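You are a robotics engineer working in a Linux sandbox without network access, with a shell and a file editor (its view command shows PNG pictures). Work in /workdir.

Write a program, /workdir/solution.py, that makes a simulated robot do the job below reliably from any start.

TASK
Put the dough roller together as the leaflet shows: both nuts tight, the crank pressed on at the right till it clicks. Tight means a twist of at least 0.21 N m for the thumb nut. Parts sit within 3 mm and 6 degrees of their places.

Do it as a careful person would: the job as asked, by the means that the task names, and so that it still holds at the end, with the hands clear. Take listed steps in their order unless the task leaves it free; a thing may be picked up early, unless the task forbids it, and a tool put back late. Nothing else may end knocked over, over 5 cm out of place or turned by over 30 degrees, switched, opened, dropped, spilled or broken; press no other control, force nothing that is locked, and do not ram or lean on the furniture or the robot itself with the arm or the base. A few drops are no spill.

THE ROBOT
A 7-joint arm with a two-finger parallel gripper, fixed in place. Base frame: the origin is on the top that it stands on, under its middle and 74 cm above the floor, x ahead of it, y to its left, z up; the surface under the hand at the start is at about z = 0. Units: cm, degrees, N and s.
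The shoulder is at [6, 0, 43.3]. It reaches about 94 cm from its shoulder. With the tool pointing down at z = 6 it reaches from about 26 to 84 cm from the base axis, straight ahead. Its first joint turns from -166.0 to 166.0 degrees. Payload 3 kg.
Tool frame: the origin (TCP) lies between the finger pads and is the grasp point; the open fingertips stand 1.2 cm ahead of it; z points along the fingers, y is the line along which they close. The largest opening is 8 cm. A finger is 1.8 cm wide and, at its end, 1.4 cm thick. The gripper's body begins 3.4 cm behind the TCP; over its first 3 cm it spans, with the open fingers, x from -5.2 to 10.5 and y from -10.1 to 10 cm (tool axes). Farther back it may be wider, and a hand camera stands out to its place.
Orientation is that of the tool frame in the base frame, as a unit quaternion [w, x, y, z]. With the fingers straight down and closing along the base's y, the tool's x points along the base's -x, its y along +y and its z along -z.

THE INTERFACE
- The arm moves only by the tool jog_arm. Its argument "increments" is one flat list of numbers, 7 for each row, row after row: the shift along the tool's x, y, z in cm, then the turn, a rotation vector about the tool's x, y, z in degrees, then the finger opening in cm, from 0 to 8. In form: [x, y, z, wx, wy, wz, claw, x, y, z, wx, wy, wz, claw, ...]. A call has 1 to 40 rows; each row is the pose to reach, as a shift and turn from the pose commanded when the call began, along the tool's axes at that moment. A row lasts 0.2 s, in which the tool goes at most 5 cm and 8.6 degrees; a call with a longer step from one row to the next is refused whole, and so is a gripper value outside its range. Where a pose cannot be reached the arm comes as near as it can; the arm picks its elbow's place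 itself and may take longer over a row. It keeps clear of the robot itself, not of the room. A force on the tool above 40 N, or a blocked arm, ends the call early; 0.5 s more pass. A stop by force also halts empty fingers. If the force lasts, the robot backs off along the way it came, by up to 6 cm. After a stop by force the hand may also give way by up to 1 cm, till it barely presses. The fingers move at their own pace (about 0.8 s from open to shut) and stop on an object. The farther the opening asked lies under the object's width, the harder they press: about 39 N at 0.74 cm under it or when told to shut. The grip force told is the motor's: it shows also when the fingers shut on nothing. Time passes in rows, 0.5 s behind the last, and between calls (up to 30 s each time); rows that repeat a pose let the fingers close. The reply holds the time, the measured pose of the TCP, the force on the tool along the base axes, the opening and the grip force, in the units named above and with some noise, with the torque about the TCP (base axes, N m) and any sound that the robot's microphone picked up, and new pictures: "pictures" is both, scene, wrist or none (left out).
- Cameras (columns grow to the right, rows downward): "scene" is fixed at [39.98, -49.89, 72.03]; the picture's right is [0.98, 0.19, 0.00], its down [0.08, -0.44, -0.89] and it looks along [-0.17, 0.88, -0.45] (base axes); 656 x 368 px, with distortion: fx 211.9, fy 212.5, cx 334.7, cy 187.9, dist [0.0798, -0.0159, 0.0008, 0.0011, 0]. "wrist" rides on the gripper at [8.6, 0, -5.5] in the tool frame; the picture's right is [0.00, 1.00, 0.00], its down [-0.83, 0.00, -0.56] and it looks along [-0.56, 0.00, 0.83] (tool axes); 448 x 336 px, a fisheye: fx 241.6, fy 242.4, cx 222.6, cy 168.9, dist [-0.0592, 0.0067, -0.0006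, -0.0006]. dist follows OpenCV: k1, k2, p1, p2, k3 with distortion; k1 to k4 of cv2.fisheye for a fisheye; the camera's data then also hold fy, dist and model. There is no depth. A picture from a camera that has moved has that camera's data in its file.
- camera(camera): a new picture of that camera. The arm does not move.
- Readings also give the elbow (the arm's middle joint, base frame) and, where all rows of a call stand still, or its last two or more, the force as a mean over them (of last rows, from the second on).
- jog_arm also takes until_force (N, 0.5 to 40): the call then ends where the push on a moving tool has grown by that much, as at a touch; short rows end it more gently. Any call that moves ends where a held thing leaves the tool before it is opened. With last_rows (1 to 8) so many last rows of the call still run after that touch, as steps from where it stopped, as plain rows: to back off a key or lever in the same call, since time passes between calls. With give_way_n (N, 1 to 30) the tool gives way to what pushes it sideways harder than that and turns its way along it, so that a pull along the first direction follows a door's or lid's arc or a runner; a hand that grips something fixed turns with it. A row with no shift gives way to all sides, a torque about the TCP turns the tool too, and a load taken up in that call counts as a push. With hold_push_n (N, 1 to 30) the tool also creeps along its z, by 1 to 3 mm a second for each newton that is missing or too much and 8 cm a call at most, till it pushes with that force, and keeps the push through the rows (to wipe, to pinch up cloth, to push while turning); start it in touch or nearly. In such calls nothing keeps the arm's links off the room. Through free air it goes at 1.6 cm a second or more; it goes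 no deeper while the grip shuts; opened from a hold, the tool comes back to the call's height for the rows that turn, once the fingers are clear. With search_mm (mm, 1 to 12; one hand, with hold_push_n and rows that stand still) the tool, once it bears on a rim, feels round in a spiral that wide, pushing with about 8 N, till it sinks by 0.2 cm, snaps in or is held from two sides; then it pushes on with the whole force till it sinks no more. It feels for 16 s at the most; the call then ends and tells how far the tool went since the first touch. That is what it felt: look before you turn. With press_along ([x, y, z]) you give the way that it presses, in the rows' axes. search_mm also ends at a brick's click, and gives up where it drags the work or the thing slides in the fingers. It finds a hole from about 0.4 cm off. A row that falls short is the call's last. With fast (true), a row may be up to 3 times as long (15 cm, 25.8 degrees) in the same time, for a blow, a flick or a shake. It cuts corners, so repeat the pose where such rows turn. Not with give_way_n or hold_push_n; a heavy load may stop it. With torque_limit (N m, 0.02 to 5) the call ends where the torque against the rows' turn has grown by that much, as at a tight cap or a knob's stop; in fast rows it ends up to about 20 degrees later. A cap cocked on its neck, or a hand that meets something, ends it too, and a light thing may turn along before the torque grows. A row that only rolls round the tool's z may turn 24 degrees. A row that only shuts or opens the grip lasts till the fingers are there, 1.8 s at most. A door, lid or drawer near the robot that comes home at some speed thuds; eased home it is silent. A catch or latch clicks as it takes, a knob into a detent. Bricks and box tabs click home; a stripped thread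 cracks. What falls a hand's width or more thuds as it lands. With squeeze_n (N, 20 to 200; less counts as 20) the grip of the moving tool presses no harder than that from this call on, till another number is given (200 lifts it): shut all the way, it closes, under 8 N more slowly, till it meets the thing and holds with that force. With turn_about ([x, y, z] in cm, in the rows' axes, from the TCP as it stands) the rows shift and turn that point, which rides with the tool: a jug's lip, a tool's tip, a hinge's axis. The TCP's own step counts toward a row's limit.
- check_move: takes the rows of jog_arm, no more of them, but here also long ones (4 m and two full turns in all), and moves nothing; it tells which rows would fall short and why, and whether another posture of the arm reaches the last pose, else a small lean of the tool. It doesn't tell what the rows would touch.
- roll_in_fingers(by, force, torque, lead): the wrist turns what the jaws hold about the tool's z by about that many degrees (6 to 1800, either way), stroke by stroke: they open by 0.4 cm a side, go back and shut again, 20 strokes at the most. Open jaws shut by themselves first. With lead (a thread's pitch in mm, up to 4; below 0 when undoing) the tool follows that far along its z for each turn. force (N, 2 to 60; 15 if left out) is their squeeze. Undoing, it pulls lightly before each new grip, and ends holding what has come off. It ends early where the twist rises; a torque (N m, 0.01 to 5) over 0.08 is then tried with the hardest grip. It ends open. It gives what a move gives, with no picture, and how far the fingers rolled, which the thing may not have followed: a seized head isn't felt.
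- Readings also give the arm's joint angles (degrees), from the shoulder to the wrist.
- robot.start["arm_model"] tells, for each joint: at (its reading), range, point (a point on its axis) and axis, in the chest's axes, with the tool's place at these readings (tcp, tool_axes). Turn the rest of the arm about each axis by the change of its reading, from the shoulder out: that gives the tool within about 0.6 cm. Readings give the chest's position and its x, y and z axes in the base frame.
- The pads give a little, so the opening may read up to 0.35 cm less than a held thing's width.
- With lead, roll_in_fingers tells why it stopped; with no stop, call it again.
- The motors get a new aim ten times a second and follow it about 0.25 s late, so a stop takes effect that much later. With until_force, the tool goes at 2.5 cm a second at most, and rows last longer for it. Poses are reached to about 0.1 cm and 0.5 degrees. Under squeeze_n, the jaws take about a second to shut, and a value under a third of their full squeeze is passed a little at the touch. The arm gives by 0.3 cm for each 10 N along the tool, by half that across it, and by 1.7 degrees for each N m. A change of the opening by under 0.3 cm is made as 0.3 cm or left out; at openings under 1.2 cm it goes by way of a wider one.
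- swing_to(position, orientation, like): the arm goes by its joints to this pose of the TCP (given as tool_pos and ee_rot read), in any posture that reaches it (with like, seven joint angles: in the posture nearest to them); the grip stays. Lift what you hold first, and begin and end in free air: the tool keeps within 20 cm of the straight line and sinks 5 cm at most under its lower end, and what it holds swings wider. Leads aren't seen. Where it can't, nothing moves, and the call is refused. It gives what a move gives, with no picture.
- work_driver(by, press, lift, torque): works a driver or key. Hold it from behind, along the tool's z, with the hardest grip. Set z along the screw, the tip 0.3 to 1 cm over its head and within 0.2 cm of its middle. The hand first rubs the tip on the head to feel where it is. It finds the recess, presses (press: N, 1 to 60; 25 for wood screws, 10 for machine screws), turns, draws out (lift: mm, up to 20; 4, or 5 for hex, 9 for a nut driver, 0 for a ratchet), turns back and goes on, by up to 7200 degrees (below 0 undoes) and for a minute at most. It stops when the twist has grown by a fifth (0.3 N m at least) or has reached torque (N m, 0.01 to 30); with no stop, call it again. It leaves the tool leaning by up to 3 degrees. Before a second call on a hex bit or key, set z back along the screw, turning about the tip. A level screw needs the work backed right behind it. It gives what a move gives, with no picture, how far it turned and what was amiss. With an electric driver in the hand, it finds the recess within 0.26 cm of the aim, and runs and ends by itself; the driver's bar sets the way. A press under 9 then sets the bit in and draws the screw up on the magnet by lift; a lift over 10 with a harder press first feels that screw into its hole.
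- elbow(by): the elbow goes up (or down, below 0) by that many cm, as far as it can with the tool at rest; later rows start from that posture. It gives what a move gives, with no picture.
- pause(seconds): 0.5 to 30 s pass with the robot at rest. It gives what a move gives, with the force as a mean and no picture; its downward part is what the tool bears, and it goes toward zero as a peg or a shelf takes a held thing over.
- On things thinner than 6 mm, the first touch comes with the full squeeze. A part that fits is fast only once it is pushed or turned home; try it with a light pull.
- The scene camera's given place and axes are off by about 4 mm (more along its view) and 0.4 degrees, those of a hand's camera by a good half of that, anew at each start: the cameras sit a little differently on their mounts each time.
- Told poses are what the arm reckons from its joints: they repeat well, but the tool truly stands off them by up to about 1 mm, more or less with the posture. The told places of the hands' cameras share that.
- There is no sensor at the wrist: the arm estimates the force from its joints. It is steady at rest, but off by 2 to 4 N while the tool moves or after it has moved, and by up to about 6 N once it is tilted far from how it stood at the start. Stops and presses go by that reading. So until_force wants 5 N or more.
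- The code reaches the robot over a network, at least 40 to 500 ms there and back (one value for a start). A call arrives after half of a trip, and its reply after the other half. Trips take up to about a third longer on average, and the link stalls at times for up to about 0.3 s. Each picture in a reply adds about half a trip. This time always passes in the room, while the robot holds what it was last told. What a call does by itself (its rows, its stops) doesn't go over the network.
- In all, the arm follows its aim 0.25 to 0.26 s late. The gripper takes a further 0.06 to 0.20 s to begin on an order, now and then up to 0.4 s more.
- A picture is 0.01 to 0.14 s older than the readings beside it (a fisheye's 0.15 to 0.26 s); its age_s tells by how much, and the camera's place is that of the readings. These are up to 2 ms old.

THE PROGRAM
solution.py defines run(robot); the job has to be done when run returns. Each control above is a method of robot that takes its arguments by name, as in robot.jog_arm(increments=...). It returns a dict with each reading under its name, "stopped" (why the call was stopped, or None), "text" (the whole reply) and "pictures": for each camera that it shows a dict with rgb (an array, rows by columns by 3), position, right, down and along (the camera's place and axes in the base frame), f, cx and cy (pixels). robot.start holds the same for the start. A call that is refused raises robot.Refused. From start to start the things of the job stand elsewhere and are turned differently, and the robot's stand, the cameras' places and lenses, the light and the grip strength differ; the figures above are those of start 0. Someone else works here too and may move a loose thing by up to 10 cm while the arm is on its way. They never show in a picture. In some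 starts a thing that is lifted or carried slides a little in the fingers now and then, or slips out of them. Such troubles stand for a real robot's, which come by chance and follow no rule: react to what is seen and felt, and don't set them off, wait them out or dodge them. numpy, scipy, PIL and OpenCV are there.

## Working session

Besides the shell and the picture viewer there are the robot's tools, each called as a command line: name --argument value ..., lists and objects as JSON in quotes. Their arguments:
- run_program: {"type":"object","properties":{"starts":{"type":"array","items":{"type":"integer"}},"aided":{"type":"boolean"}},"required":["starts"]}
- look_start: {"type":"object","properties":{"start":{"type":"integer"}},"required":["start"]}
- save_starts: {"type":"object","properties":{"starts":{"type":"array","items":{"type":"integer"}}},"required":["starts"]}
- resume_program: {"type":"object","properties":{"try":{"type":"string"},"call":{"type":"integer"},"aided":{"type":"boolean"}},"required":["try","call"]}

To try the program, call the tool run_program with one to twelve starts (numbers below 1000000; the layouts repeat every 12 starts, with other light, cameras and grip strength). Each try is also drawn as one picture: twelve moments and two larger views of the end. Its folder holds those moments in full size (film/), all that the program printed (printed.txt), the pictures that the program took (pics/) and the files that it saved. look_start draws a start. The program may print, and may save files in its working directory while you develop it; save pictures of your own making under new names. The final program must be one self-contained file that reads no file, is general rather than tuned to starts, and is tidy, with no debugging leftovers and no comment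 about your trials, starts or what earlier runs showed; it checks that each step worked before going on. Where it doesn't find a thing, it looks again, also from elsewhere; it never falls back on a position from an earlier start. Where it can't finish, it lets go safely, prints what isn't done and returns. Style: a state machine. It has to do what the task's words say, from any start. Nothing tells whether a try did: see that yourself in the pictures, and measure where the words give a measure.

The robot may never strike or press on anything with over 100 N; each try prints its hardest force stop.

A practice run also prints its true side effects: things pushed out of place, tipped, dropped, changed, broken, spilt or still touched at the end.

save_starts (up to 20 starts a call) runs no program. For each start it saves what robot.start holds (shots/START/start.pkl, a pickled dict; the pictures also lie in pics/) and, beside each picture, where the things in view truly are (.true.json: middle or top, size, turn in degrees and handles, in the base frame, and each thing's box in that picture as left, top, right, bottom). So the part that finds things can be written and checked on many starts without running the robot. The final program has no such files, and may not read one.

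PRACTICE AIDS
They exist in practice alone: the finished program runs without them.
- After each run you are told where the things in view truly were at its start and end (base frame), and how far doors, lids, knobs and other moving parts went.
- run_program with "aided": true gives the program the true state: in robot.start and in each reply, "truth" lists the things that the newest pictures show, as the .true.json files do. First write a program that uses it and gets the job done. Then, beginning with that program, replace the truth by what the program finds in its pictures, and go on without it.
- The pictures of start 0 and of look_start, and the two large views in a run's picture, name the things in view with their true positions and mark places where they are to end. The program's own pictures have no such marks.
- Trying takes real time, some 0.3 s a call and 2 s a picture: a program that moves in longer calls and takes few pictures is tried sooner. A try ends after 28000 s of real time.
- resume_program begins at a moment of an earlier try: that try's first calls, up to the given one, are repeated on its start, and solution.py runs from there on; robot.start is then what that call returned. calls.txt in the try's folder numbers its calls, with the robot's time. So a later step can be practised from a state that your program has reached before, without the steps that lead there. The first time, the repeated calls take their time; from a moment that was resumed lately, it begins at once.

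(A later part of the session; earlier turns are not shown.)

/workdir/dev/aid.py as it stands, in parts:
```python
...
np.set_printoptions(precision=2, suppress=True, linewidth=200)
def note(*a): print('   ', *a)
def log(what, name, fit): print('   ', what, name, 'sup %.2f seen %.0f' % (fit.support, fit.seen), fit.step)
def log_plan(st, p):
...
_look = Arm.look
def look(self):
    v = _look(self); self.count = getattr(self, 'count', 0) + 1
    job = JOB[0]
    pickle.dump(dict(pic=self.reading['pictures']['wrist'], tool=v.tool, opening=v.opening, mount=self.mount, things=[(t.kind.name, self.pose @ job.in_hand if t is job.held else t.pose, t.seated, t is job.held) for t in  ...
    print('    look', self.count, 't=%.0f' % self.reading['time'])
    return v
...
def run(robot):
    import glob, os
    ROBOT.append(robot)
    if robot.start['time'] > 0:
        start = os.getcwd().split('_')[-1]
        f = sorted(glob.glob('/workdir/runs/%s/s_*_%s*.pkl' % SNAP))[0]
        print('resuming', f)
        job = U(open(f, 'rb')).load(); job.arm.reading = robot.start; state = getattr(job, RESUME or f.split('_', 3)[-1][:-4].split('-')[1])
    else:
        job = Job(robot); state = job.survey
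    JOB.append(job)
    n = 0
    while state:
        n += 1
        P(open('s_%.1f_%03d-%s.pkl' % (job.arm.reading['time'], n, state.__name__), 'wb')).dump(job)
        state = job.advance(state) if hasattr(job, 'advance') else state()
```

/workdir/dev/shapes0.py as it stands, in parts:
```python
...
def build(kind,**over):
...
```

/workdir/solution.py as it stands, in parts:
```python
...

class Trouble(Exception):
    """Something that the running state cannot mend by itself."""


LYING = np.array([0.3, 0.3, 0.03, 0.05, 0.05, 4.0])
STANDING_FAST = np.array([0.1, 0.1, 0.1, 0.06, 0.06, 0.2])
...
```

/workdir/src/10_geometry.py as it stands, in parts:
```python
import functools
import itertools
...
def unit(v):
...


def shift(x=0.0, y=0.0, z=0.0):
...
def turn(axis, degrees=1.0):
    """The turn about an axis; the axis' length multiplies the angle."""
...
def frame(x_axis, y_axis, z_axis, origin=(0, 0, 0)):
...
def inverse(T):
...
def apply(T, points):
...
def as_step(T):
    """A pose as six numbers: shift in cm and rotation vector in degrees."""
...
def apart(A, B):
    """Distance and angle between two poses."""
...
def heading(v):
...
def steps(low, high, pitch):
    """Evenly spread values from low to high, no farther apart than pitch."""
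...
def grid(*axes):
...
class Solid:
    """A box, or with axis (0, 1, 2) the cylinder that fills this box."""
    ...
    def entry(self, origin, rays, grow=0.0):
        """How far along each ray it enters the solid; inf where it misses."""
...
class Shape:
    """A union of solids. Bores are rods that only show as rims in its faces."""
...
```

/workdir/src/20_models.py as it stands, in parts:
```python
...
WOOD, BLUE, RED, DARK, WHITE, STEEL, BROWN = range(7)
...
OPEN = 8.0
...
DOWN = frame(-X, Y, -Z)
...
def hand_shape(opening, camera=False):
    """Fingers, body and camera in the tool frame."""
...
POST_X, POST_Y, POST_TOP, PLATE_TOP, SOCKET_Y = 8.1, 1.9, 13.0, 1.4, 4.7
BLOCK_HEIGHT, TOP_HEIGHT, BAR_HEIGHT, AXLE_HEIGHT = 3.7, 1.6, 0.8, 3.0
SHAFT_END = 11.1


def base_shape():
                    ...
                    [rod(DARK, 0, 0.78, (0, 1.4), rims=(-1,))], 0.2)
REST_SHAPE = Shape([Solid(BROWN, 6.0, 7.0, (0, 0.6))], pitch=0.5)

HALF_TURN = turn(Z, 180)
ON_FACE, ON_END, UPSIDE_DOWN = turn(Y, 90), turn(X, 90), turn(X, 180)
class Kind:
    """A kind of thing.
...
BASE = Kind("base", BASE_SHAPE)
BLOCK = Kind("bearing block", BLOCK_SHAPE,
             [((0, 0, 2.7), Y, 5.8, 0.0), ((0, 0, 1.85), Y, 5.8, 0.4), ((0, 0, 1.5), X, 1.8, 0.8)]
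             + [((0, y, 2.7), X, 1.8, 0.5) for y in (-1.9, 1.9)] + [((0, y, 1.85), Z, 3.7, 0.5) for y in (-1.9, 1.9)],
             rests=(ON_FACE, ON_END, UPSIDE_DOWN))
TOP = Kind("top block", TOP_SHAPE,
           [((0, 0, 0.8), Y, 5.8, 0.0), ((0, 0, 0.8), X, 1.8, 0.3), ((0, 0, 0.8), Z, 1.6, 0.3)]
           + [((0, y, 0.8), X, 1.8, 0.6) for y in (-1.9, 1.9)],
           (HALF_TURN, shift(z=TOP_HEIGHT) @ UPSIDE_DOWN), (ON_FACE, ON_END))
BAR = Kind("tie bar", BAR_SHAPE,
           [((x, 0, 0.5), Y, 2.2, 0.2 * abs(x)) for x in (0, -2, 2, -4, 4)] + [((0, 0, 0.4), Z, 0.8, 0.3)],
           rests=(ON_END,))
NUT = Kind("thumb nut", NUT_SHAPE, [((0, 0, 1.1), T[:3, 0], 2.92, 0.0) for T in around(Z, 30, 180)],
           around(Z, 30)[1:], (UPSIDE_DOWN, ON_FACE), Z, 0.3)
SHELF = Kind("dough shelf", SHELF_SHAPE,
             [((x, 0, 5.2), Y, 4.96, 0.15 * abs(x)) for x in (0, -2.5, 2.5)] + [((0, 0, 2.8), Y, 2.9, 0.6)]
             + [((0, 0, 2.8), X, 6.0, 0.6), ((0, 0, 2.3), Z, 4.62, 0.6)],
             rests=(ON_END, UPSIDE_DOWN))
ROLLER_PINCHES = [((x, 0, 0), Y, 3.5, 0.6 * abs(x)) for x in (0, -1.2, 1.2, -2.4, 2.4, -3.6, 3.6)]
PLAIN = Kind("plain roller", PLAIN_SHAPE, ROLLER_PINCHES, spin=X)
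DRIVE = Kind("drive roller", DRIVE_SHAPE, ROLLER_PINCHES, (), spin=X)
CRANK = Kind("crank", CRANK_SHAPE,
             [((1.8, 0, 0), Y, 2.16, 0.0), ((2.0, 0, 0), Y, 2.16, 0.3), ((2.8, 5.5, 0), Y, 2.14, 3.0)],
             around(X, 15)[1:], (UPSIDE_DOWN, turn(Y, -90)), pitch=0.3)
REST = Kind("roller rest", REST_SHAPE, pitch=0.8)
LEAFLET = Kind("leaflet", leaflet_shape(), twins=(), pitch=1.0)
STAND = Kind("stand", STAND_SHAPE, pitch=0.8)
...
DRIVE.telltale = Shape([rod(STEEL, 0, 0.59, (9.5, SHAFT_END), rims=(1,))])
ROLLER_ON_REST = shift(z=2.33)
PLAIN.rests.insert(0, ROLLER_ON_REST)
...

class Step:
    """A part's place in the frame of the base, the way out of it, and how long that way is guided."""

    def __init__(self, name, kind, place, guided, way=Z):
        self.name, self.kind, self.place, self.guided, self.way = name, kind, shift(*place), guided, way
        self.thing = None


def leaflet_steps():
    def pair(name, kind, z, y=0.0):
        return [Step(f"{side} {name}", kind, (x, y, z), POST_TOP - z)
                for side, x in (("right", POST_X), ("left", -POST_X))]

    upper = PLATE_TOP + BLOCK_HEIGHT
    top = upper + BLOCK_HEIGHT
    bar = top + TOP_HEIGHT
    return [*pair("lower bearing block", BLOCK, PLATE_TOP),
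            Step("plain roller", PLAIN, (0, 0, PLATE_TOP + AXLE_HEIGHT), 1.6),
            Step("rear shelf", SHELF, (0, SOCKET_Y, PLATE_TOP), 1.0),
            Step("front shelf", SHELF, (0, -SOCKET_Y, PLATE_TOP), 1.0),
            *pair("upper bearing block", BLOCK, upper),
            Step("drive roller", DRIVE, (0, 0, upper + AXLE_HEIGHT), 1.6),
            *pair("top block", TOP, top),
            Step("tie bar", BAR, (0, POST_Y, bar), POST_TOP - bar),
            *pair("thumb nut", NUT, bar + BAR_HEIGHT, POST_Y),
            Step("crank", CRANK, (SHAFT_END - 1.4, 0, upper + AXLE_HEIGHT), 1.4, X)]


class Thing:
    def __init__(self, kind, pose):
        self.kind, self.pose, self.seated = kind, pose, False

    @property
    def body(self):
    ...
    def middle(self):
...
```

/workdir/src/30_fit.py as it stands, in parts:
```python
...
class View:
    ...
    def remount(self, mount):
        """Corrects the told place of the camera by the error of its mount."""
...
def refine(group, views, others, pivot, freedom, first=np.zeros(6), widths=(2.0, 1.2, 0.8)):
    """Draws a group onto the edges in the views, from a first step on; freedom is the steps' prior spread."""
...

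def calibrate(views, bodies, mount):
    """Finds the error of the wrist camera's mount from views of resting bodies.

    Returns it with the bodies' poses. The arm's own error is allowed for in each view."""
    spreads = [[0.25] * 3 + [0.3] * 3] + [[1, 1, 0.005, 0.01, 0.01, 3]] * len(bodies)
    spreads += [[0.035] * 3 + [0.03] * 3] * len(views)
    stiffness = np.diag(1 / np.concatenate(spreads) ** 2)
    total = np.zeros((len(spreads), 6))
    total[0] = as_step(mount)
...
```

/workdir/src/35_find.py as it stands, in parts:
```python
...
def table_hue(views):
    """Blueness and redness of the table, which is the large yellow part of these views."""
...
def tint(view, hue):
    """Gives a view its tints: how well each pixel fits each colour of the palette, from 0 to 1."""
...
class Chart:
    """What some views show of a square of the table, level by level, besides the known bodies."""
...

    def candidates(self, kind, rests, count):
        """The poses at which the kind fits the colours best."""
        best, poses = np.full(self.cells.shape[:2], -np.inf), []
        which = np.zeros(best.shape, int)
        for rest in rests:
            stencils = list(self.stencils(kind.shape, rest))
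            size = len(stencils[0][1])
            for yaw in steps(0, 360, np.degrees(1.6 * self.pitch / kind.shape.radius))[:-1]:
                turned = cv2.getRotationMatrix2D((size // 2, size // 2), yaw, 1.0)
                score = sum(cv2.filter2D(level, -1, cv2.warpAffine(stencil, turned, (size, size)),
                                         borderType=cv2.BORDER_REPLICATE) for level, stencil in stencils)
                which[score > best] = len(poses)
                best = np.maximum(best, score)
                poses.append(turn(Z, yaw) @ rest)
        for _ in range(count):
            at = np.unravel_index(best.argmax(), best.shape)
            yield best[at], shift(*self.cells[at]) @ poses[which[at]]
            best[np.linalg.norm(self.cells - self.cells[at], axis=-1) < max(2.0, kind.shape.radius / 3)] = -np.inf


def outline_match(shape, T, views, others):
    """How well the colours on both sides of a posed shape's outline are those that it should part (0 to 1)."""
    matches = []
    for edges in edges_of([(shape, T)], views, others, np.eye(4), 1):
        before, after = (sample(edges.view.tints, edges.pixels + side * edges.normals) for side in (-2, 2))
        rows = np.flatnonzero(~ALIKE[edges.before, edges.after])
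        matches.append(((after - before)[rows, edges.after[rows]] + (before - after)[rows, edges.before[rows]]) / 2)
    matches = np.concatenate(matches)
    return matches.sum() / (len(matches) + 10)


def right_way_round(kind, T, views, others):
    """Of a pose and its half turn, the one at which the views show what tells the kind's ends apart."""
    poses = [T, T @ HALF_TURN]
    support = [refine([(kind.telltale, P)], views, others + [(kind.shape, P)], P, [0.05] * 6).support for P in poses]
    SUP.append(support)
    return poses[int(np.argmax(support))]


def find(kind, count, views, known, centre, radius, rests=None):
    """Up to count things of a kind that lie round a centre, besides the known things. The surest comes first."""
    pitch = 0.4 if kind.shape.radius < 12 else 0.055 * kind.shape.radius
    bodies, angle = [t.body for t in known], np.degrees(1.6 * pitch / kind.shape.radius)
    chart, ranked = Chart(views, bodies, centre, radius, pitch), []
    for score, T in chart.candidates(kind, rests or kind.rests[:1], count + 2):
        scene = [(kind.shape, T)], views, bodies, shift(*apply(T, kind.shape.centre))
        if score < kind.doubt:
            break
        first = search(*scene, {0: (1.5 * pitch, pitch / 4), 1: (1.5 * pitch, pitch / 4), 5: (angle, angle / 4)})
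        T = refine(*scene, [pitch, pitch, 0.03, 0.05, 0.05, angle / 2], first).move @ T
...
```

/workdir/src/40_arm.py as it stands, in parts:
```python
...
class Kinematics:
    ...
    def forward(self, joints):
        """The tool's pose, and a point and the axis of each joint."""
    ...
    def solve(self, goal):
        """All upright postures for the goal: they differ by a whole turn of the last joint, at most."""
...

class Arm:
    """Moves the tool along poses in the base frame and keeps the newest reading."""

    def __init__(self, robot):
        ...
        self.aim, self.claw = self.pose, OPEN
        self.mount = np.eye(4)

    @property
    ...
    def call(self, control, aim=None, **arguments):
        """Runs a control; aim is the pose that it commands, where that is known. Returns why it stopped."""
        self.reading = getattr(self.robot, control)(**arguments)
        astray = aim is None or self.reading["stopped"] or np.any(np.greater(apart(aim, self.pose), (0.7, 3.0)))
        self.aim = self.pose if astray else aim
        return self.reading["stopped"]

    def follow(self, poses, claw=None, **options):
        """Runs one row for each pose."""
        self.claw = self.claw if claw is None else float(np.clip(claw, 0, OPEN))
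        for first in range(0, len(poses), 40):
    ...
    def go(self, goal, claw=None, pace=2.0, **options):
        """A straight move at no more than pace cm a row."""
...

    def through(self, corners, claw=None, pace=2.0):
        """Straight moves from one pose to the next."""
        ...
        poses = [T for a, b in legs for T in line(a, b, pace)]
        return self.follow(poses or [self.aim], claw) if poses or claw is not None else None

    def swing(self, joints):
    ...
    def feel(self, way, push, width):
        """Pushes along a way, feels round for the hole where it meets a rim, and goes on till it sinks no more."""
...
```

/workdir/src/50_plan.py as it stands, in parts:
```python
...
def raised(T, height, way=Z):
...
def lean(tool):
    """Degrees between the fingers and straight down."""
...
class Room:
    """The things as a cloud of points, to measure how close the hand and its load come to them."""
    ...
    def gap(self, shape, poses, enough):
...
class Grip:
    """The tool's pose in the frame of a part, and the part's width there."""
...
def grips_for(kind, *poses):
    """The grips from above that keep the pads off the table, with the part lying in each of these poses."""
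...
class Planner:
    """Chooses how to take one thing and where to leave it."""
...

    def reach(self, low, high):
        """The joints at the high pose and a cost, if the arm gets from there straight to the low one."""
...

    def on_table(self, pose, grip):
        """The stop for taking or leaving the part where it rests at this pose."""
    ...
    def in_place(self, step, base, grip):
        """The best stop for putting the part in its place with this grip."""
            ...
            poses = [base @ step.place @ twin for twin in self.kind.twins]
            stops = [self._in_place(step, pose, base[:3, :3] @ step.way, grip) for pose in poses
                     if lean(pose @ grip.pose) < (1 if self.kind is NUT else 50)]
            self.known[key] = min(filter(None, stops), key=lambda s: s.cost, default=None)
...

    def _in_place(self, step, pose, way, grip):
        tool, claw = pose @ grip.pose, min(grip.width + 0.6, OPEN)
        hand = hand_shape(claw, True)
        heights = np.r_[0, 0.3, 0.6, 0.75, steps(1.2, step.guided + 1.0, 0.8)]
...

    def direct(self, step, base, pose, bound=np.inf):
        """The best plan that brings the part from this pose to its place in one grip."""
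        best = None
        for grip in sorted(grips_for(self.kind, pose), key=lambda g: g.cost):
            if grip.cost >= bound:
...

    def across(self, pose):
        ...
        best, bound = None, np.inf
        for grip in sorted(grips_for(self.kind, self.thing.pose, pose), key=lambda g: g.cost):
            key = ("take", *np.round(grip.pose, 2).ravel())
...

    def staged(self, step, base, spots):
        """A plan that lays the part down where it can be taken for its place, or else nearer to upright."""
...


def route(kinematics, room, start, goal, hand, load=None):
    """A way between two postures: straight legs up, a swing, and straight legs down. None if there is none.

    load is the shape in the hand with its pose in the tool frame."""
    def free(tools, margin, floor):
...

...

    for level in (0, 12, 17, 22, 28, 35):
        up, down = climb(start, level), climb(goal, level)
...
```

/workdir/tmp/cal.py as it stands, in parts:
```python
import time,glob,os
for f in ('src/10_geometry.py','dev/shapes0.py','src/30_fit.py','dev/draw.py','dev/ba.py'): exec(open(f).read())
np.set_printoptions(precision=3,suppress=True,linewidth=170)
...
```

```bash
cd /workdir && cp -r src tmp/src_v1 && python - <<'EOF'
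import re
def sub(f,a,b,n=1):
    s=open(f).read(); assert a in s,(f,a); open(f,'w').write(s.replace(a,b) if n==0 else s.replace(a,b,n))
m='src/20_models.py'
sub(m,"REST_SHAPE = Shape([Solid(BROWN, 6.0, 7.0, (0, 0.6))], pitch=0.5)",
"""REST_SHAPE = Shape([Solid(BROWN, 6.0, 7.0, (0, 0.6))]
                   + [Solid(BROWN, (x - 0.5, x + 0.5), (y - 0.3, y + 0.3), (0.6, 1.6))
                      for x in (-5, 5) for y in (-6.3, -1.7, 1.7, 6.3)], pitch=0.5)""")
sub(m,"SHAFT_END = 11.1\n","SHAFT_END = 11.1\nTHREAD_LENGTH, THREAD_PITCH_MM, TIGHT = 0.75, 1.25, 0.21\n")
sub(m,"""             [((x, 0, 5.2), Y, 4.96, 0.15 * abs(x)) for x in (0, -2.5, 2.5)] + [((0, 0, 2.8), Y, 2.9, 0.6)]
""","""             [((x, 0, 5.2), Y, 4.96, 0.15 * abs(x)) for x in (0, -2.5, 2.5)] + [((0, 0, 2.8), Y, 2.9, 0.6)]
             + [((x, 0, 6.05), X, 0.54, 0.3) for x in (-6.11, 6.11)]
""")
sub(m,"""*pair("thumb nut", NUT, bar + BAR_HEIGHT, POST_Y),""","""*pair("thumb nut", NUT, bar + BAR_HEIGHT + THREAD_LENGTH, POST_Y),""")
sub(m,"        self.thing = None\n","        self.done = False\n")
sub(m,"        self.kind, self.pose, self.seated = kind, pose, False\n","        self.kind, self.pose, self.seated = kind, pose, False\n        self.failed_grips = []\n")
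sub(m,"\n\nclass Step:","""
KIT = {BASE: 1, LEAFLET: 1, BLOCK: 4, NUT: 2, TOP: 2, SHELF: 2, PLAIN: 1, DRIVE: 1, BAR: 1, CRANK: 1, REST: 1}


class Step:""")
sub(m,"ROLLER_ON_REST = ","BASE.doubt, REST.doubt = 0.45, 0.2\nROLLER_ON_REST = ")

f='src/30_fit.py'
sub(f,"def calibrate(",'''def settle(group, views, others, pivot, freedom, spans):
    """Fits a group from where it is thought to be, unless a search finds a place that fits clearly better."""
    near = refine(group, views, others, pivot, freedom)
    first = search(group, views, others, pivot, spans)
    if all(abs(first[i] - near.step[i]) < pitch for i, (_, pitch) in spans.items()):
        return near
    far = refine(group, views, others, pivot, freedom, first)
    return far if (far.support - near.support) * min(near.seen, far.seen) > 3 else near


def calibrate(''')

f='src/35_find.py'
s=open(f).read()
a=s.index('    def candidates'); b=s.index('def outline_match')
s=s[:a]+'''    def candidates(self, shape, rest, count):
        """The scores and poses at which a resting shape fits the colours best."""
        stencils = list(self.stencils(shape, rest))
        size = len(stencils[0][1])
        best, yaws = np.full(self.cells.shape[:2], -np.inf), np.zeros(self.cells.shape[:2])
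        for yaw in steps(0, 360, np.degrees(1.6 * self.pitch / shape.radius))[:-1]:
            turned = cv2.getRotationMatrix2D((size // 2, size // 2), yaw, 1.0)
            score = sum(cv2.filter2D(level, -1, cv2.warpAffine(stencil, turned, (size, size)),
                                     borderType=cv2.BORDER_REPLICATE) for level, stencil in stencils)
            yaws[score > best] = yaw
            best = np.maximum(best, score)
        for _ in range(count):
            at = np.unravel_index(best.argmax(), best.shape)
            yield best[at], shift(*self.cells[at]) @ turn(Z, yaws[at]) @ rest
            best[np.linalg.norm(self.cells - self.cells[at], axis=-1) < max(2.0, shape.radius / 3)] = -np.inf


'''+s[b:]
a=s.index('def find(')
s=s[:a]+'''def find(kind, rests, count, views, known, centre, radius):
    """Up to count things of a kind that lie round a centre, besides the known things. The surest comes first."""
    shape, bodies = kind.shape, [t.body for t in known]
    pitch = 0.4 if shape.radius < 12 else 0.055 * shape.radius
    angle = np.degrees(1.6 * pitch / shape.radius)
    chart, ranked = Chart(views, bodies, centre, radius, pitch), []
    for score, T in (c for rest in rests for c in chart.candidates(shape, rest, count + 2) if c[0] > kind.doubt):
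        scene = [(shape, T)], views, bodies, shift(*apply(T, shape.centre))
        first = search(*scene, {0: (1.5 * pitch, pitch / 4), 1: (1.5 * pitch, pitch / 4), 5: (angle, angle / 4)})
        fit = refine(*scene, [pitch, pitch, 0.03, 0.05, 0.05, angle / 2], first)
        match = outline_match(shape, fit.move @ T, views, bodies)
        if match > 0.2:
            ranked.append((score + match + fit.support, fit.move @ T))
    found = []
    for rank, T in sorted(ranked, key=lambda entry: -entry[0]):
        if len(found) < count and Room(known + found).gap(shape, [T], 0.1) > -0.3:
            found.append(Thing(kind, right_way_round(kind, T, views, bodies) if kind.telltale else T))
            note("found", kind.name, "%.2f" % rank, found[-1].middle, "yaw %.0f" % heading(T[:, 0]), T[2, :3])
    return found
'''
s=s.replace("    SUP.append(support)\n","    note(\"telltale\", kind.name, np.array(support))\n")
open(f,'w').write(s)

f='src/40_arm.py'
sub(f,"class Arm:",'''class Trouble(Exception):
    """Something that the running state cannot mend by itself."""


class Arm:''')
sub(f,"        self.mount = np.eye(4)\n","        self.mount, self.sounds = np.eye(4), []\n")
sub(f,"""        self.reading = getattr(self.robot, control)(**arguments)
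""","""        try:
            self.reading = getattr(self.robot, control)(**arguments)
        except self.robot.Refused as refusal:
            raise Trouble(f"{control} was refused: {refusal}")
        if self.reading.get("heard"):
            self.sounds.append(str(self.reading["heard"]))
            note("heard", self.sounds[-1])
""")
sub(f,"def through(self, corners, claw=None, pace=2.0):","def through(self, corners, claw=None, pace=2.0, **options):")
sub(f,"return self.follow(poses or [self.aim], claw) if poses or claw is not None else None","return self.follow(poses, claw, **options) if poses else None")
sub(f,"    def look(self):",'''    def roll(self, degrees, torque):
        """Screws what is between the fingers on or off. They end open, unless it has come off."""
        stopped = self.call("roll_in_fingers", by=degrees, lead=np.sign(degrees) * THREAD_PITCH_MM, torque=torque)
        self.claw = self.width
        return stopped

    def twist(self, degrees):
        """Turns the tool about its z and tells the torque against that turn."""
        self.go(self.aim @ turn(Z, degrees))
        return -np.sign(degrees) * np.dot(self.reading["torque"], self.aim[:3, 2])

    def look(self):''')

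f='src/50_plan.py'
sub(f,"stops = [self._in_place(step, pose, base[:3, :3] @ step.way, grip) for pose in poses\n                     if lean(pose @ grip.pose) < (1 if self.kind is NUT else 50)]",
      "stops = [self.into(step, base, pose, grip) for pose in poses if lean(pose @ grip.pose) < 50]")
sub(f,"""    def _in_place(self, step, pose, way, grip):
        tool, claw = pose @ grip.pose, min(grip.width + 0.6, OPEN)
""","""    def into(self, step, base, pose, grip):
        \"\"\"The stop for putting the part in its place at this very pose.\"\"\"
        tool, way, claw = pose @ grip.pose, base[:3, :3] @ step.way, np.clip(grip.width + 0.6, 1.3, OPEN)
""")
sub(f,"""        for grip in sorted(grips_for(self.kind, pose), key=lambda g: g.cost):""","""        for grip in self.grips(pose):""")
sub(f,"""        for grip in sorted(grips_for(self.kind, self.thing.pose, pose), key=lambda g: g.cost):""","""        for grip in self.grips(self.thing.pose, pose):""")
sub(f,"    def reach(self, low, high):",'''    def grips(self, *poses):
        """The grips for these poses of the part, the best first. One like a grip that has failed counts less."""
        grips = list(grips_for(self.kind, *poses))
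        for grip, failed in itertools.product(grips, self.thing.failed_grips):
            grip.cost += 0.8 * np.all(np.less(apart(grip.pose, failed), (1.0, 15)))
        return sorted(grips, key=lambda g: g.cost)

    def reach(self, low, high):''')
s=open(f).read()
a=s.index('    def staged('); b=s.index('def route(')
s=s[:a]+'''    def layings(self, rest, spot):
        """The poses in which the part could rest at a spot of the table with room round it."""
        centred = rest @ shift(*(-self.kind.shape.centre * (1 - np.abs(rest[2, :3]))))
        poses = [shift(*spot) @ turn(Z, heading(spot) + yaw) @ centred for yaw in (0, 180, 90, 270, 45, 135, 225, 315)]
        return [T for T in poses if self.room.gap(self.kind.shape, [T], 1.5) >= 1.5]

    def staged(self, step, base, spots):
        """A plan that lays the part down where it can be taken for its place, or else nearer to upright."""
        up = self.thing.pose[2, :3]
        rests = [T @ twin for T in self.kind.rests[self.kind.spin is X:] for twin in self.kind.twins[:2]
                 if abs((T @ twin)[2, :3] @ T[2, :3]) > 0.99 or T[2, 2] < 0.5]
        rests = [T for T in rests if T[2, :3] @ up > -0.5 and (T[2, 2] > 0.99 or T[2, 2] > up[2] + 0.5)]
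        for rest, spot in itertools.product(sorted(rests, key=lambda T: -T[2, 2]), spots):
            plans = []
            for pose in self.layings(rest, spot):
                onward = self.direct(step, base, pose) if rest[2, 2] > 0.99 else None
                plan = (onward or rest[2, 2] < 0.99) and self.across(pose)
                if plan:
                    plan.cost += onward.cost if onward else 2.0
                    plans.append(plan)
                if len(plans) == 3:
                    break
            if plans:
                return min(plans, key=lambda p: p.cost)
        return None

    def anywhere(self, grip, spots):
        """A stop for laying the part down as it is held."""
        rests = [T for T in self.kind.rests[self.kind.spin is X:] if lean(T @ grip.pose) < 60]
        for drop, rest, spot in itertools.product((0, 0.8), rests, spots):
            stops = [self.on_table(raised(pose, drop), grip) for pose in self.layings(rest, spot)]
            if any(stops):
                return min(filter(None, stops), key=lambda s: s.cost)
        return None


'''+s[b:]
s=s.replace("def route(kinematics, room, start, goal, hand, load=None):","def route(kinematics, room, start, goal, hand, load, lowest):")
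s=s.replace("    load is the shape in the hand with its pose in the tool frame.","    load is the shape in the hand with its pose in the tool frame, and lowest the least height of the swing.")
s=s.replace("for level in (0, 12, 17, 22, 28, 35):","for level in lowest + np.array([0, 4, 9, 15, 22]):")
open(f,'w').write(s)
EOF
cat > src/60_job.py <<'EOF'


# ---------------------------------------------------------------- the job

# How far a fit may stray from what is expected (cm and degrees), and the steps that are searched beyond that.
LYING = [0.3, 0.3, 0.03, 0.05, 0.05, 4.0], {0: (0.6, 0.1), 1: (0.6, 0.1), 5: (4, 2)}
STANDING = [0.1, 0.1, 0.1, 0.06, 0.06, 0.2], {0: (0.7, 0.14), 1: (0.7, 0.14), 5: (3, 1)}
PINCHED = [0.2, 0.12, 0.15, 0.8, 2.5, 0.6], {0: (1.2, 0.2), 2: (1.0, 0.2), 4: (16, 2)}
SEATED = [0.1, 0.1, 0.2, 1.0, 1.0, 1.0], {2: (1.2, 0.2)}

# Outlooks over the table: bearing from the base, distance from the robot, height and tilt of the tool.
SURVEY = (-16, 44, 32, 30), (-12, 64, 30, 12), (10, 64, 30, 12), (14, 44, 32, 30)
FARTHER = (32, 46, 38, 25), (0, 36, 32, 15), (-34, 46, 36, 25), (-26, 66, 32, 25), (0, 70, 32, 35)
# Outlooks round a point: shifts away from the robot and to its left, height, tilt and roll of the tool.
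ROUND = (0, 0, 6, 20, 0), (6, -6, 0, 0, 70), (4, -3, 0, 0, -80), (8, -2, 0, -15, 170), (3, 0, -2, 43, 0)

MOST_TROUBLES = 8


def outlook(bearing, distance, height, tilt):
    return turn(Z, bearing) @ shift(distance, 0, height) @ turn(Y, tilt) @ DOWN


def outlooks_round(point, height):
    return [shift(point[0], point[1], height) @ turn(Z, heading(point)) @ shift(x, y, z) @ turn(Y, tilt)
            @ turn(Z, roll) @ DOWN for x, y, z, tilt, roll in ROUND]


class Job:
    """A state machine: each state is a method that returns the next one, or raises Trouble."""

    def __init__(self, robot):
        self.arm = Arm(robot)
        self.kinematics = self.arm.kinematics
        self.things, self.steps = [Thing(STAND, np.eye(4))], leaflet_steps()
        self.bearing = heading(self.arm.pose[:3, 3])
        self.hue = self.base = self.table = None
        self.step = self.thing = self.grip = self.take = self.leave = self.place = None
        self.held = self.in_hand = self.way_out = self.lost_at = None
        self.troubles = 0

    def run(self):
        state = self.find_base
        while state:
            state = self.advance(state)

    def advance(self, state):
        try:
            return state()
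        except Trouble as trouble:
            print(f"Trouble in '{state.__name__}': {trouble}")
            self.troubles += 1
            return self.give_up if self.troubles > MOST_TROUBLES else self.recover

    # ---- what is known

    def others(self, *left_out):
        return [t for t in self.things if t not in left_out and t is not self.held]

    def bodies(self, *left_out):
        bodies = [t.body for t in self.others(*left_out)]
        if self.held and self.held not in left_out:
            bodies.append((self.held.kind.shape, self.arm.pose @ self.in_hand))
        return bodies

    def missing(self):
        counts = {kind: count - sum(t.kind is kind for t in self.things) for kind, count in KIT.items()}
        return {kind: count for kind, count in counts.items() if count > 0}

    def built(self):
        return [t for t in self.things if t.seated or t is self.base]

    def forget(self, thing, point):
        self.things.remove(thing)
        self.lost_at = point

    def seat(self):
        """The pose in which the part is to end, with the base where it was last seen."""
        return self.base.pose @ self.place

    def spots(self):
        """Free spots of the table, the handiest first."""
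        cloud = Room(self.others(self.thing)).cloud[:2, ::3].T
        spots = [(p, np.linalg.norm(cloud - p, axis=1).min()) for p in grid(steps(-90, 90, 4), steps(-90, 90, 4))
                 if cv2.pointPolygonTest(self.table, tuple(p), True) > 1]
        spots.sort(key=lambda s: abs(np.linalg.norm(s[0]) - 58) / 4 - min(s[1], 11))
        return [np.r_[p, 0] for p, _ in spots[:6]]

    # ---- moving and looking

    def must(self, stopped):
        if stopped:
            raise Trouble(stopped)

    def travel(self, joints, claw=None):
        """Brings the hand and its load to a posture, round everything that is known. False if there is no way."""
        arm = self.arm
        load = self.held and (self.held.kind.shape, self.in_hand)
        hand = hand_shape(round(max(claw or 0, arm.width), 1), True)
        nearby = apart(arm.pose, self.kinematics.forward(joints)[0])[0] < 5
        way = route(self.kinematics, Room(self.others()), arm.joints, joints, hand, load,
                    36 if self.base is None else 0 if nearby else 16)
        if way is None:
            return False
        up, across, down = way
        self.way_out = None
        self.must(arm.through(up, pace=1.5) or arm.swing(across))
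        self.way_out = arm.aim
        if claw is not None and abs(claw - arm.width) > 0.3:
            arm.grip(claw)
        self.must(arm.through(down, pace=0.5, until_force=10))
        return True

    def go_to(self, stop, claw=None):
        if not self.travel(stop.joints, claw):
            raise Trouble("there is no free way")
        self.way_out = self.arm.aim

    def look(self):
        view = self.arm.look()
        return view if self.hue is None else tint(view, self.hue)

    def tour(self, poses):
        """Views from those of the poses that the hand gets to."""
        views = []
        for pose in poses:
            joints = self.kinematics.solve(pose)
            if joints is not None and self.travel(joints, None if self.held else OPEN):
                views.append(self.look())
                if self.held:
                    views[-1].hand.append((self.held.kind.shape, views[-1].tool @ self.in_hand))
        return views

    def locate(self, thing, views):
        """Fits a lying thing near its last known pose; tells whether it is there."""
        others = self.bodies(thing, self.held)
        fit = settle([thing.body], views, others, shift(*thing.middle), *LYING)
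        match = outline_match(thing.kind.shape, fit.move @ thing.pose, views, others)
        log("locate", thing.kind.name, fit, match)
        if fit.support < 0.35 or match < 0.25:
            return False
        thing.pose = fit.move @ thing.pose
        return True

    def locate_base(self, views):
        """The same for the base with all that is built on it."""
        firm = [t for t in self.built() if t.kind in (BASE, BLOCK, TOP, BAR)]
        fit = settle([t.body for t in firm], views, self.bodies(*firm), self.base.pose @ shift(z=8), *STANDING)
        log("base", "", fit)
        if fit.support < 0.4:
            return False
        self.move_base(fit.move)
        return True

    def move_base(self, move):
        for thing in self.built():
            thing.pose = move @ thing.pose

    def locate_held(self, view):
        """Finds how the part lies in the fingers."""
        pose = view.tool @ self.in_hand
        fit = settle([(self.held.kind.shape, pose)], [view], self.bodies(self.held), view.tool, *PINCHED)
        log("held", self.held.kind.name, fit)
        if fit.support < 0.35 or not self.holding():
            raise Trouble(f"the {self.held.kind.name} is not in the fingers as it should be")
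        self.in_hand = inverse(view.tool) @ fit.move @ pose

    def holding(self):
        return self.arm.width > max(0.5 * self.grip.width, self.grip.width - 0.7)

    def let_go(self, claw):
        self.held.pose = self.arm.pose @ self.in_hand
        self.held = None
        self.arm.aim = self.arm.pose
        self.arm.grip(claw)

    def take_stock(self, views):
        """Forgets the things that the views miss in their places, and looks in them for what is missing."""
        centre = apply(turn(Z, self.bearing), (54, 0, 0))
        if not self.locate_base(views):
            whole = machine(self.built(), self.base.pose)
            for found in find(whole, whole.rests, 1, views, self.others(*self.built()), centre, 35):
                self.move_base(found.pose @ inverse(self.base.pose))
        for thing in self.others(*self.built()):
            if thing.kind in KIT and not self.locate(thing, views):
                self.forget(thing, self.lost_at if thing.kind is REST else thing.middle)
        for kind, count in self.missing().items():
            rests = kind.rests if self.table is not None else kind.rests[:1]
            self.things += find(kind, rests, count, views, self.others(), centre, 48)

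    # ---- states: getting to know the table

    def find_base(self):
        views = []
        for aside in (0, -28, 28, -56, 56, -84, 84):
            views += self.tour([outlook(self.bearing + aside, 46, 38, 28)])
            hue = table_hue(views)
            for base in find(BASE, BASE.rests, 1, [tint(v, hue) for v in views], self.things, np.zeros(3), 85):
                self.bearing = heading(base.middle)
                return self.survey
        raise Trouble("the base is not found")

    def survey(self):
        views = self.tour([outlook(self.bearing + aside, *rest) for aside, *rest in SURVEY])
        self.hue = table_hue(views)
        views = [tint(view, self.hue) for view in views]
        for kind, count in self.missing().items():
            self.things += find(kind, kind.rests[:1], count, views, self.things, apply(turn(Z, self.bearing), 54 * X), 48)
        self.base = next((t for t in self.things if t.kind is BASE), None)
        if self.base is None:
            self.things = self.things[:1]
            raise Trouble("the base is not found")
        self.table = cv2.convexHull(np.float32([t.middle[:2] for t in self.things if t.kind not in (STAND, LEAFLET)]))
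        close = self.tour(outlooks_round(self.base.middle, 22))
        marks = [t for t in self.things if t.kind in (BASE, BLOCK, TOP)]
        self.arm.mount, poses = calibrate(close, [t.body for t in marks], self.arm.mount)
        note("mount", as_step(self.arm.mount))
        for thing, pose in zip(marks, poses):
            thing.pose = pose
        for view in views:
            view.remount(self.arm.mount)
        self.base.pose = right_way_round(BASE, self.base.pose, close, self.bodies(self.base))
        self.take_stock(views + close[:1])
        return self.search if set(self.missing()) - {REST} else self.choose

    def search(self):
        """Looks over the table anew, and from more and more places while something is missing."""
        views = self.tour([outlook(self.bearing + aside, *rest) for aside, *rest in SURVEY])
        self.take_stock(views)
        for poses in (outlooks_round(self.base.middle if self.lost_at is None else self.lost_at, 18),
                      [outlook(self.bearing + aside, *rest) for aside, *rest in FARTHER]):
            if set(self.missing()) - {REST}:
                views += self.tour(poses)
                self.take_stock(views)
        return self.carry if self.held else self.choose

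    # ---- states: bringing a part

    def choose(self):
        """Takes up the first open step of the leaflet and plans it."""
        self.step = next((s for s in self.steps if not s.done), None)
        if self.step is None:
            return self.park
        if self.step.part:
            self.thing = self.step.part
            return self.screw
        loose = [t for t in self.things if t.kind is self.step.kind and not t.seated]
        planners, plan = [Planner(self.kinematics, self.things, t) for t in loose], None
        for planner in planners:
            plan = planner.direct(self.step, self.base.pose, planner.thing.pose, plan.cost if plan else np.inf) or plan
        for planner in planners:
            if plan is None or (plan.grip.cost > 2.5 and plan.final):
                self.thing = planner.thing
                staged = planner.staged(self.step, self.base.pose, self.spots())
                plan = staged if staged and (plan is None or staged.cost < plan.cost + 1) else plan
        if plan is None:
            raise Trouble(f"no {self.step.kind.name} is {'to be gripped' if loose else 'found'}")
        log_plan(self.step, plan)
        self.thing, self.grip, self.take, self.leave = plan.thing, plan.grip, plan.take, plan.leave
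        self.place = inverse(self.base.pose) @ plan.leave.pose if plan.final else None
        return self.approach

    def approach(self):
        self.go_to(self.take, self.take.claw)
        if not self.locate(self.thing, [self.look()]):
            raise Trouble(f"the {self.thing.kind.name} is not where it was")
        return self.choose if apart(self.thing.pose, self.take.pose)[0] > 0.8 else self.grasp

    def grasp(self):
        arm, thing, grip = self.arm, self.thing, self.grip
        tool = thing.pose @ grip.pose
        thing.failed_grips.append(grip.pose)
        self.must(arm.through([shift(*self.take.out * 0.8) @ tool, tool], pace=0.4, until_force=8))
        arm.grip(0.0)
        note("width", arm.width, grip.width, arm.reading["finger_force"])
        if not -0.45 < arm.width - grip.width < 0.25:
            raise Trouble(f"the fingers did not shut on the {thing.kind.name} as they should")
        self.held, self.in_hand = thing, inverse(grip.pose)
        self.must(arm.go(shift(*self.take.out * 0.25) @ tool, pace=0.5) or arm.go(self.way_out, pace=1.0))
        self.locate_held(self.look())
        thing.failed_grips.pop()
        return self.carry

    def carry(self):
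        """Takes the part before its place, or over a spot of the table if it is held unfit for that."""
        planner = Planner(self.kinematics, self.things, self.held)
        grip = Grip(inverse(self.in_hand), self.grip.width, 0)
        if self.place is not None and self.troubles % 3 == 0 < self.troubles:
            self.held.failed_grips.append(self.grip.pose)
            self.place = self.leave = None
        elif self.place is not None and (self.troubles or np.any(np.greater(apart(grip.pose, self.grip.pose), (0.4, 5)))):
            self.leave = planner.in_place(self.step, self.base.pose, grip)
            self.place = self.leave and inverse(self.base.pose) @ self.leave.pose
        self.leave = self.leave or planner.anywhere(grip, self.spots())
        if self.leave is None:
            raise Trouble(f"there is no place for the {self.held.kind.name}")
        self.grip = grip
        self.go_to(self.leave)
        return self.lay_down if self.place is None else self.align

    def lay_down(self):
        arm, leave = self.arm, self.leave
        self.locate_held(self.look())
        tool = leave.pose @ inverse(self.in_hand)
        arm.through([shift(*leave.out * 0.8) @ tool, tool, raised(tool, -0.2)], pace=0.3, until_force=6)
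        self.let_go(leave.claw)
        self.must(arm.go(self.way_out, pace=1.0))
        if not self.locate(self.thing, [self.look()]):
            raise Trouble(f"the {self.thing.kind.name} does not lie as it was laid")
        return self.choose

    # ---- states: building it in

    def align(self):
        """Lines the part up with its place, both seen in one view."""
        for _ in range(3):
            view = self.look()
            self.locate_held(view)
            if not self.locate_base([view]):
                raise Trouble("the base is not where it was")
            if np.any(np.greater(apart(inverse(self.in_hand), self.grip.pose), (0.5, 6))):
                return self.carry
            before = shift(*self.leave.out) @ self.seat() @ inverse(self.in_hand)
            close = np.all(np.less(apart(before, self.arm.pose), (0.45, 2.5)))
            self.must(self.arm.go(before, pace=0.3, until_force=10))
            self.way_out = before
            if close:
                break
        return self.press if self.step.kind is CRANK else self.insert

    def left(self):
        """How far the held part still is from its place, along its way."""
        return (self.arm.pose @ self.in_hand - self.seat())[:3, 3] @ unit(self.leave.out)

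    def insert(self):
        arm, short = self.arm, self.leave.short
        for _ in range(4):
            stopped = arm.go(raised(arm.aim, (short or -0.3) - self.left()), pace=0.25, until_force=7)
            note("insert", bool(stopped), (arm.pose @ self.in_hand - self.seat())[:3, 3], arm.force)
            if not self.holding():
                self.held = None
                return self.withdraw
            if self.left() > short + 0.33:
                self.locate_held(self.look())
            if self.left() < short + 0.33:
                self.let_go(self.leave.claw)
                return self.withdraw
            arm.feel(-Z, 10, 4)
            note("felt", (arm.pose @ self.in_hand - self.seat())[:3, 3], arm.force, arm.reading["stopped"])
        raise Trouble(f"the {self.step.name} does not go in")

    def press(self):
        """Pushes the crank on till it clicks, with less force than would shift the machine."""
        arm, way = self.arm, unit(self.leave.out)
        arm.sounds.clear()
        for force in (7, 7, 11, 15):
            arm.go(raised(arm.aim, -0.1 - 0.04 * force - self.left(), way), pace=0.12, until_force=force)
            note("press", (arm.pose @ self.in_hand - self.seat())[:3, 3], arm.force)
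            if not self.holding():
                break
            if any(word in sound for sound in arm.sounds for word in ("snap", "click")) and self.left() < 0.5:
                self.let_go(self.leave.claw)
                return self.withdraw
            if self.left() > 1.0:
                arm.feel(-way, 8, 3)
        raise Trouble("the crank does not click on")

    def withdraw(self):
        arm = self.arm
        arm.grip(self.leave.claw)
        along = unit(self.leave.out)
        self.must(arm.go(raised(arm.aim, (self.way_out - arm.aim)[:3, 3] @ along, along), pace=1.0))
        return self.verify

    def verify(self):
        """Sees that the part sits in its place, from further outlooks if the first leaves a doubt."""
        thing, views = self.thing, [self.look()]
        poses = [self.seat() @ twin for twin in (thing.kind.twins if thing.kind is CRANK else [np.eye(4)])]
        thing.pose = poses[0]
        for more in ([], outlooks_round(thing.middle, 22)[:3]):
            views += self.tour(more)
            fit, pose = max(((settle([(thing.kind.shape, T)], views, self.bodies(thing), T, *SEATED), T) for T in poses),
                            key=lambda entry: entry[0].support * entry[0].seen)
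            log("verify", thing.kind.name, fit)
            if fit.support > 0.4 and np.abs(fit.step[:3]).max() < 0.35 and np.abs(fit.step[3:]).max() < 5:
                thing.pose, thing.seated, self.step.part = pose, True, thing
                return self.screw if thing.kind is NUT else self.finish_step
        self.forget(thing, thing.middle)
        raise Trouble(f"the {self.step.name} is not in its place")

    def screw(self):
        """Rolls the nut down its post till the twist rises."""
        arm, nut = self.arm, self.thing
        bottom = self.base.pose @ self.step.place @ shift(z=-THREAD_LENGTH)
        over = shift(*bottom[:3, 3]) @ shift(z=THREAD_LENGTH + 4.0) @ turn(Z, heading(bottom[:, 3])) @ DOWN
        joints = self.kinematics.solve(over)
        if joints is None or not self.travel(joints, 4.5):
            raise Trouble("there is no free way")
        self.way_out, stopped = over, None
        for _ in range(8):
            view = self.look()
            self.locate_base([view])
            bottom = self.base.pose @ self.step.place @ shift(z=-THREAD_LENGTH)
            fit = settle([nut.body], [view], self.bodies(nut), nut.pose, [0.1, 0.1, 0.4, 0.3, 0.3, 0.1], {2: (0.8, 0.1)})
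            log("nut", "", fit)
            if fit.support < 0.4:
                raise Trouble("the nut is not on its post")
            nut.pose = fit.move @ nut.pose
            height = nut.pose[2, 3] - bottom[2, 3]
            note("nut height", round(height, 2), stopped, arm.reading["time"])
            if stopped and height < 0.3:
                return self.tighten
            tool = shift(*apply(nut.pose, (0, 0, 1.5)) - over[:3, 3]) @ over
            self.must(arm.go(tool, claw=4.5, pace=0.4, until_force=8))
            if stopped:
                arm.roll(-180, 0.3)
            stopped = arm.roll(int(np.clip(3600 * height / THREAD_PITCH_MM + 540, 540, 1800)), 0.3)
            note("rolled", arm.reading.get("fingers rolled"), arm.pose[:3, 3] - tool[:3, 3])
        raise Trouble("the nut does not run down")

    def tighten(self):
        """Turns on in small steps till the twist, which one reading tells only roughly, is well over tight."""
        arm = self.arm
        arm.go(arm.aim @ turn(Z, -12), claw=4.5)
        idle = np.mean([arm.twist(3) for _ in range(4)])
        arm.grip(0.0)
        twists = [arm.twist(3) - idle for _ in range(3)]
        while np.mean(twists[-3:]) < 1.7 * TIGHT and len(twists) < 20:
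            twists.append(arm.twist(3) - idle)
        note("twists", round(idle, 2), np.array(twists))
        arm.grip(4.5)
        self.must(arm.go(raised(arm.aim, 4.0), pace=1.0))
        if np.convolve(twists, np.ones(3) / 3, "valid").max() < 1.3 * TIGHT:
            raise Trouble("the nut does not get tight")
        return self.finish_step

    def finish_step(self):
        self.step.done, self.troubles, self.lost_at = True, 0, None
        return self.choose

    # ---- states: trouble and the end

    def recover(self):
        """Backs out the way that the hand came, and looks again."""
        arm = self.arm
        if self.held and not self.holding():
            self.forget(self.held, arm.pose[:3, 3])
            self.held = None
        if not self.held and arm.claw < arm.width + 0.3 < OPEN:
            arm.grip(max(arm.width, self.grip.width if self.grip else 0) + 1.0)
        arm.go(raised(arm.aim, 3.0) if self.way_out is None else self.way_out, pace=0.5, until_force=15)
        return self.find_base if self.base is None else self.search

    def give_up(self):
        try:
            if self.held and self.holding():
                self.place = self.leave = None
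                self.carry()()
        except Trouble as trouble:
            print(f"Trouble in laying down: {trouble}")
        try:
            if self.held:
                self.arm.go(raised(self.arm.aim, 1.3 - self.arm.aim[2, 3]), pace=0.4, until_force=6)
                self.let_go(self.arm.width + 1.0)
            self.rise()
        except Trouble as trouble:
            print(f"Trouble in letting go: {trouble}")
        print("Not done:", ", ".join(s.name for s in self.steps if not s.done) or "nothing")

    def rise(self):
        self.arm.go(raised(self.arm.aim, max(28 - self.arm.aim[2, 3], 0)), pace=0.5, until_force=10)

    def park(self):
        if not self.tour([outlook(self.bearing, 50, 30, 20)]):
            self.rise()
        print("The dough roller is put together: both nuts are tight and the crank has clicked on.")


def run(robot):
    Job(robot).run()
EOF
python - <<'EOF'
def sub(f,a,b,n=1):
    s=open(f).read(); assert a in s,(f,a); open(f,'w').write(s.replace(a,b,n))
m='/workdir/src/20_models.py'
sub(m,"        self.done = False\n","        self.part, self.done = None, False\n")
open(m,'a').write('''

def machine(things, base):
    """The base with the parts on it as one kind of thing."""
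    solids = []
    for thing in things:
        for solid in thing.kind.shape.solids:
            solids.append(copy.copy(solid))
            solids[-1].centre = apply(inverse(base) @ thing.pose, solid.centre)
    whole = Kind("machine", Shape(solids, pitch=0.4))
    whole.rests, whole.telltale = BASE.rests, BASE.telltale
    return whole
''')
sub('/workdir/src/10_geometry.py',"import functools","import copy\nimport functools")
a='/workdir/dev/aid.py'
sub(a,"def log(what, name, fit): print('   ', what, name, 'sup %.2f seen %.0f' % (fit.support, fit.seen), fit.step)","def log(what, name, fit, match=None): print('   ', what, name, 'sup %.2f seen %.0f' % (fit.support, fit.seen), fit.step, '' if match is None else 'match %.2f' % match)")
sub(a,"state = job.survey","state = job.find_base")
sub(a,"mount=self.mount,","mount=self.mount, hue=job.hue,")
sub(a,"def note(*a): print('   ', *a)","import builtins\nLOG = open('log.txt', 'a', buffering=1)\ndef print(*a):\n    builtins.print(*a, file=LOG)\n    if not str(a[0]).startswith(' ') and len(a) < 4: builtins.print(*a)\ndef note(*a): print('   ', *a)")
EOF
sh build.sh dev/aid.py; python -m pyflakes solution.py 2>/dev/null | head
```

```text
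(no output)
```

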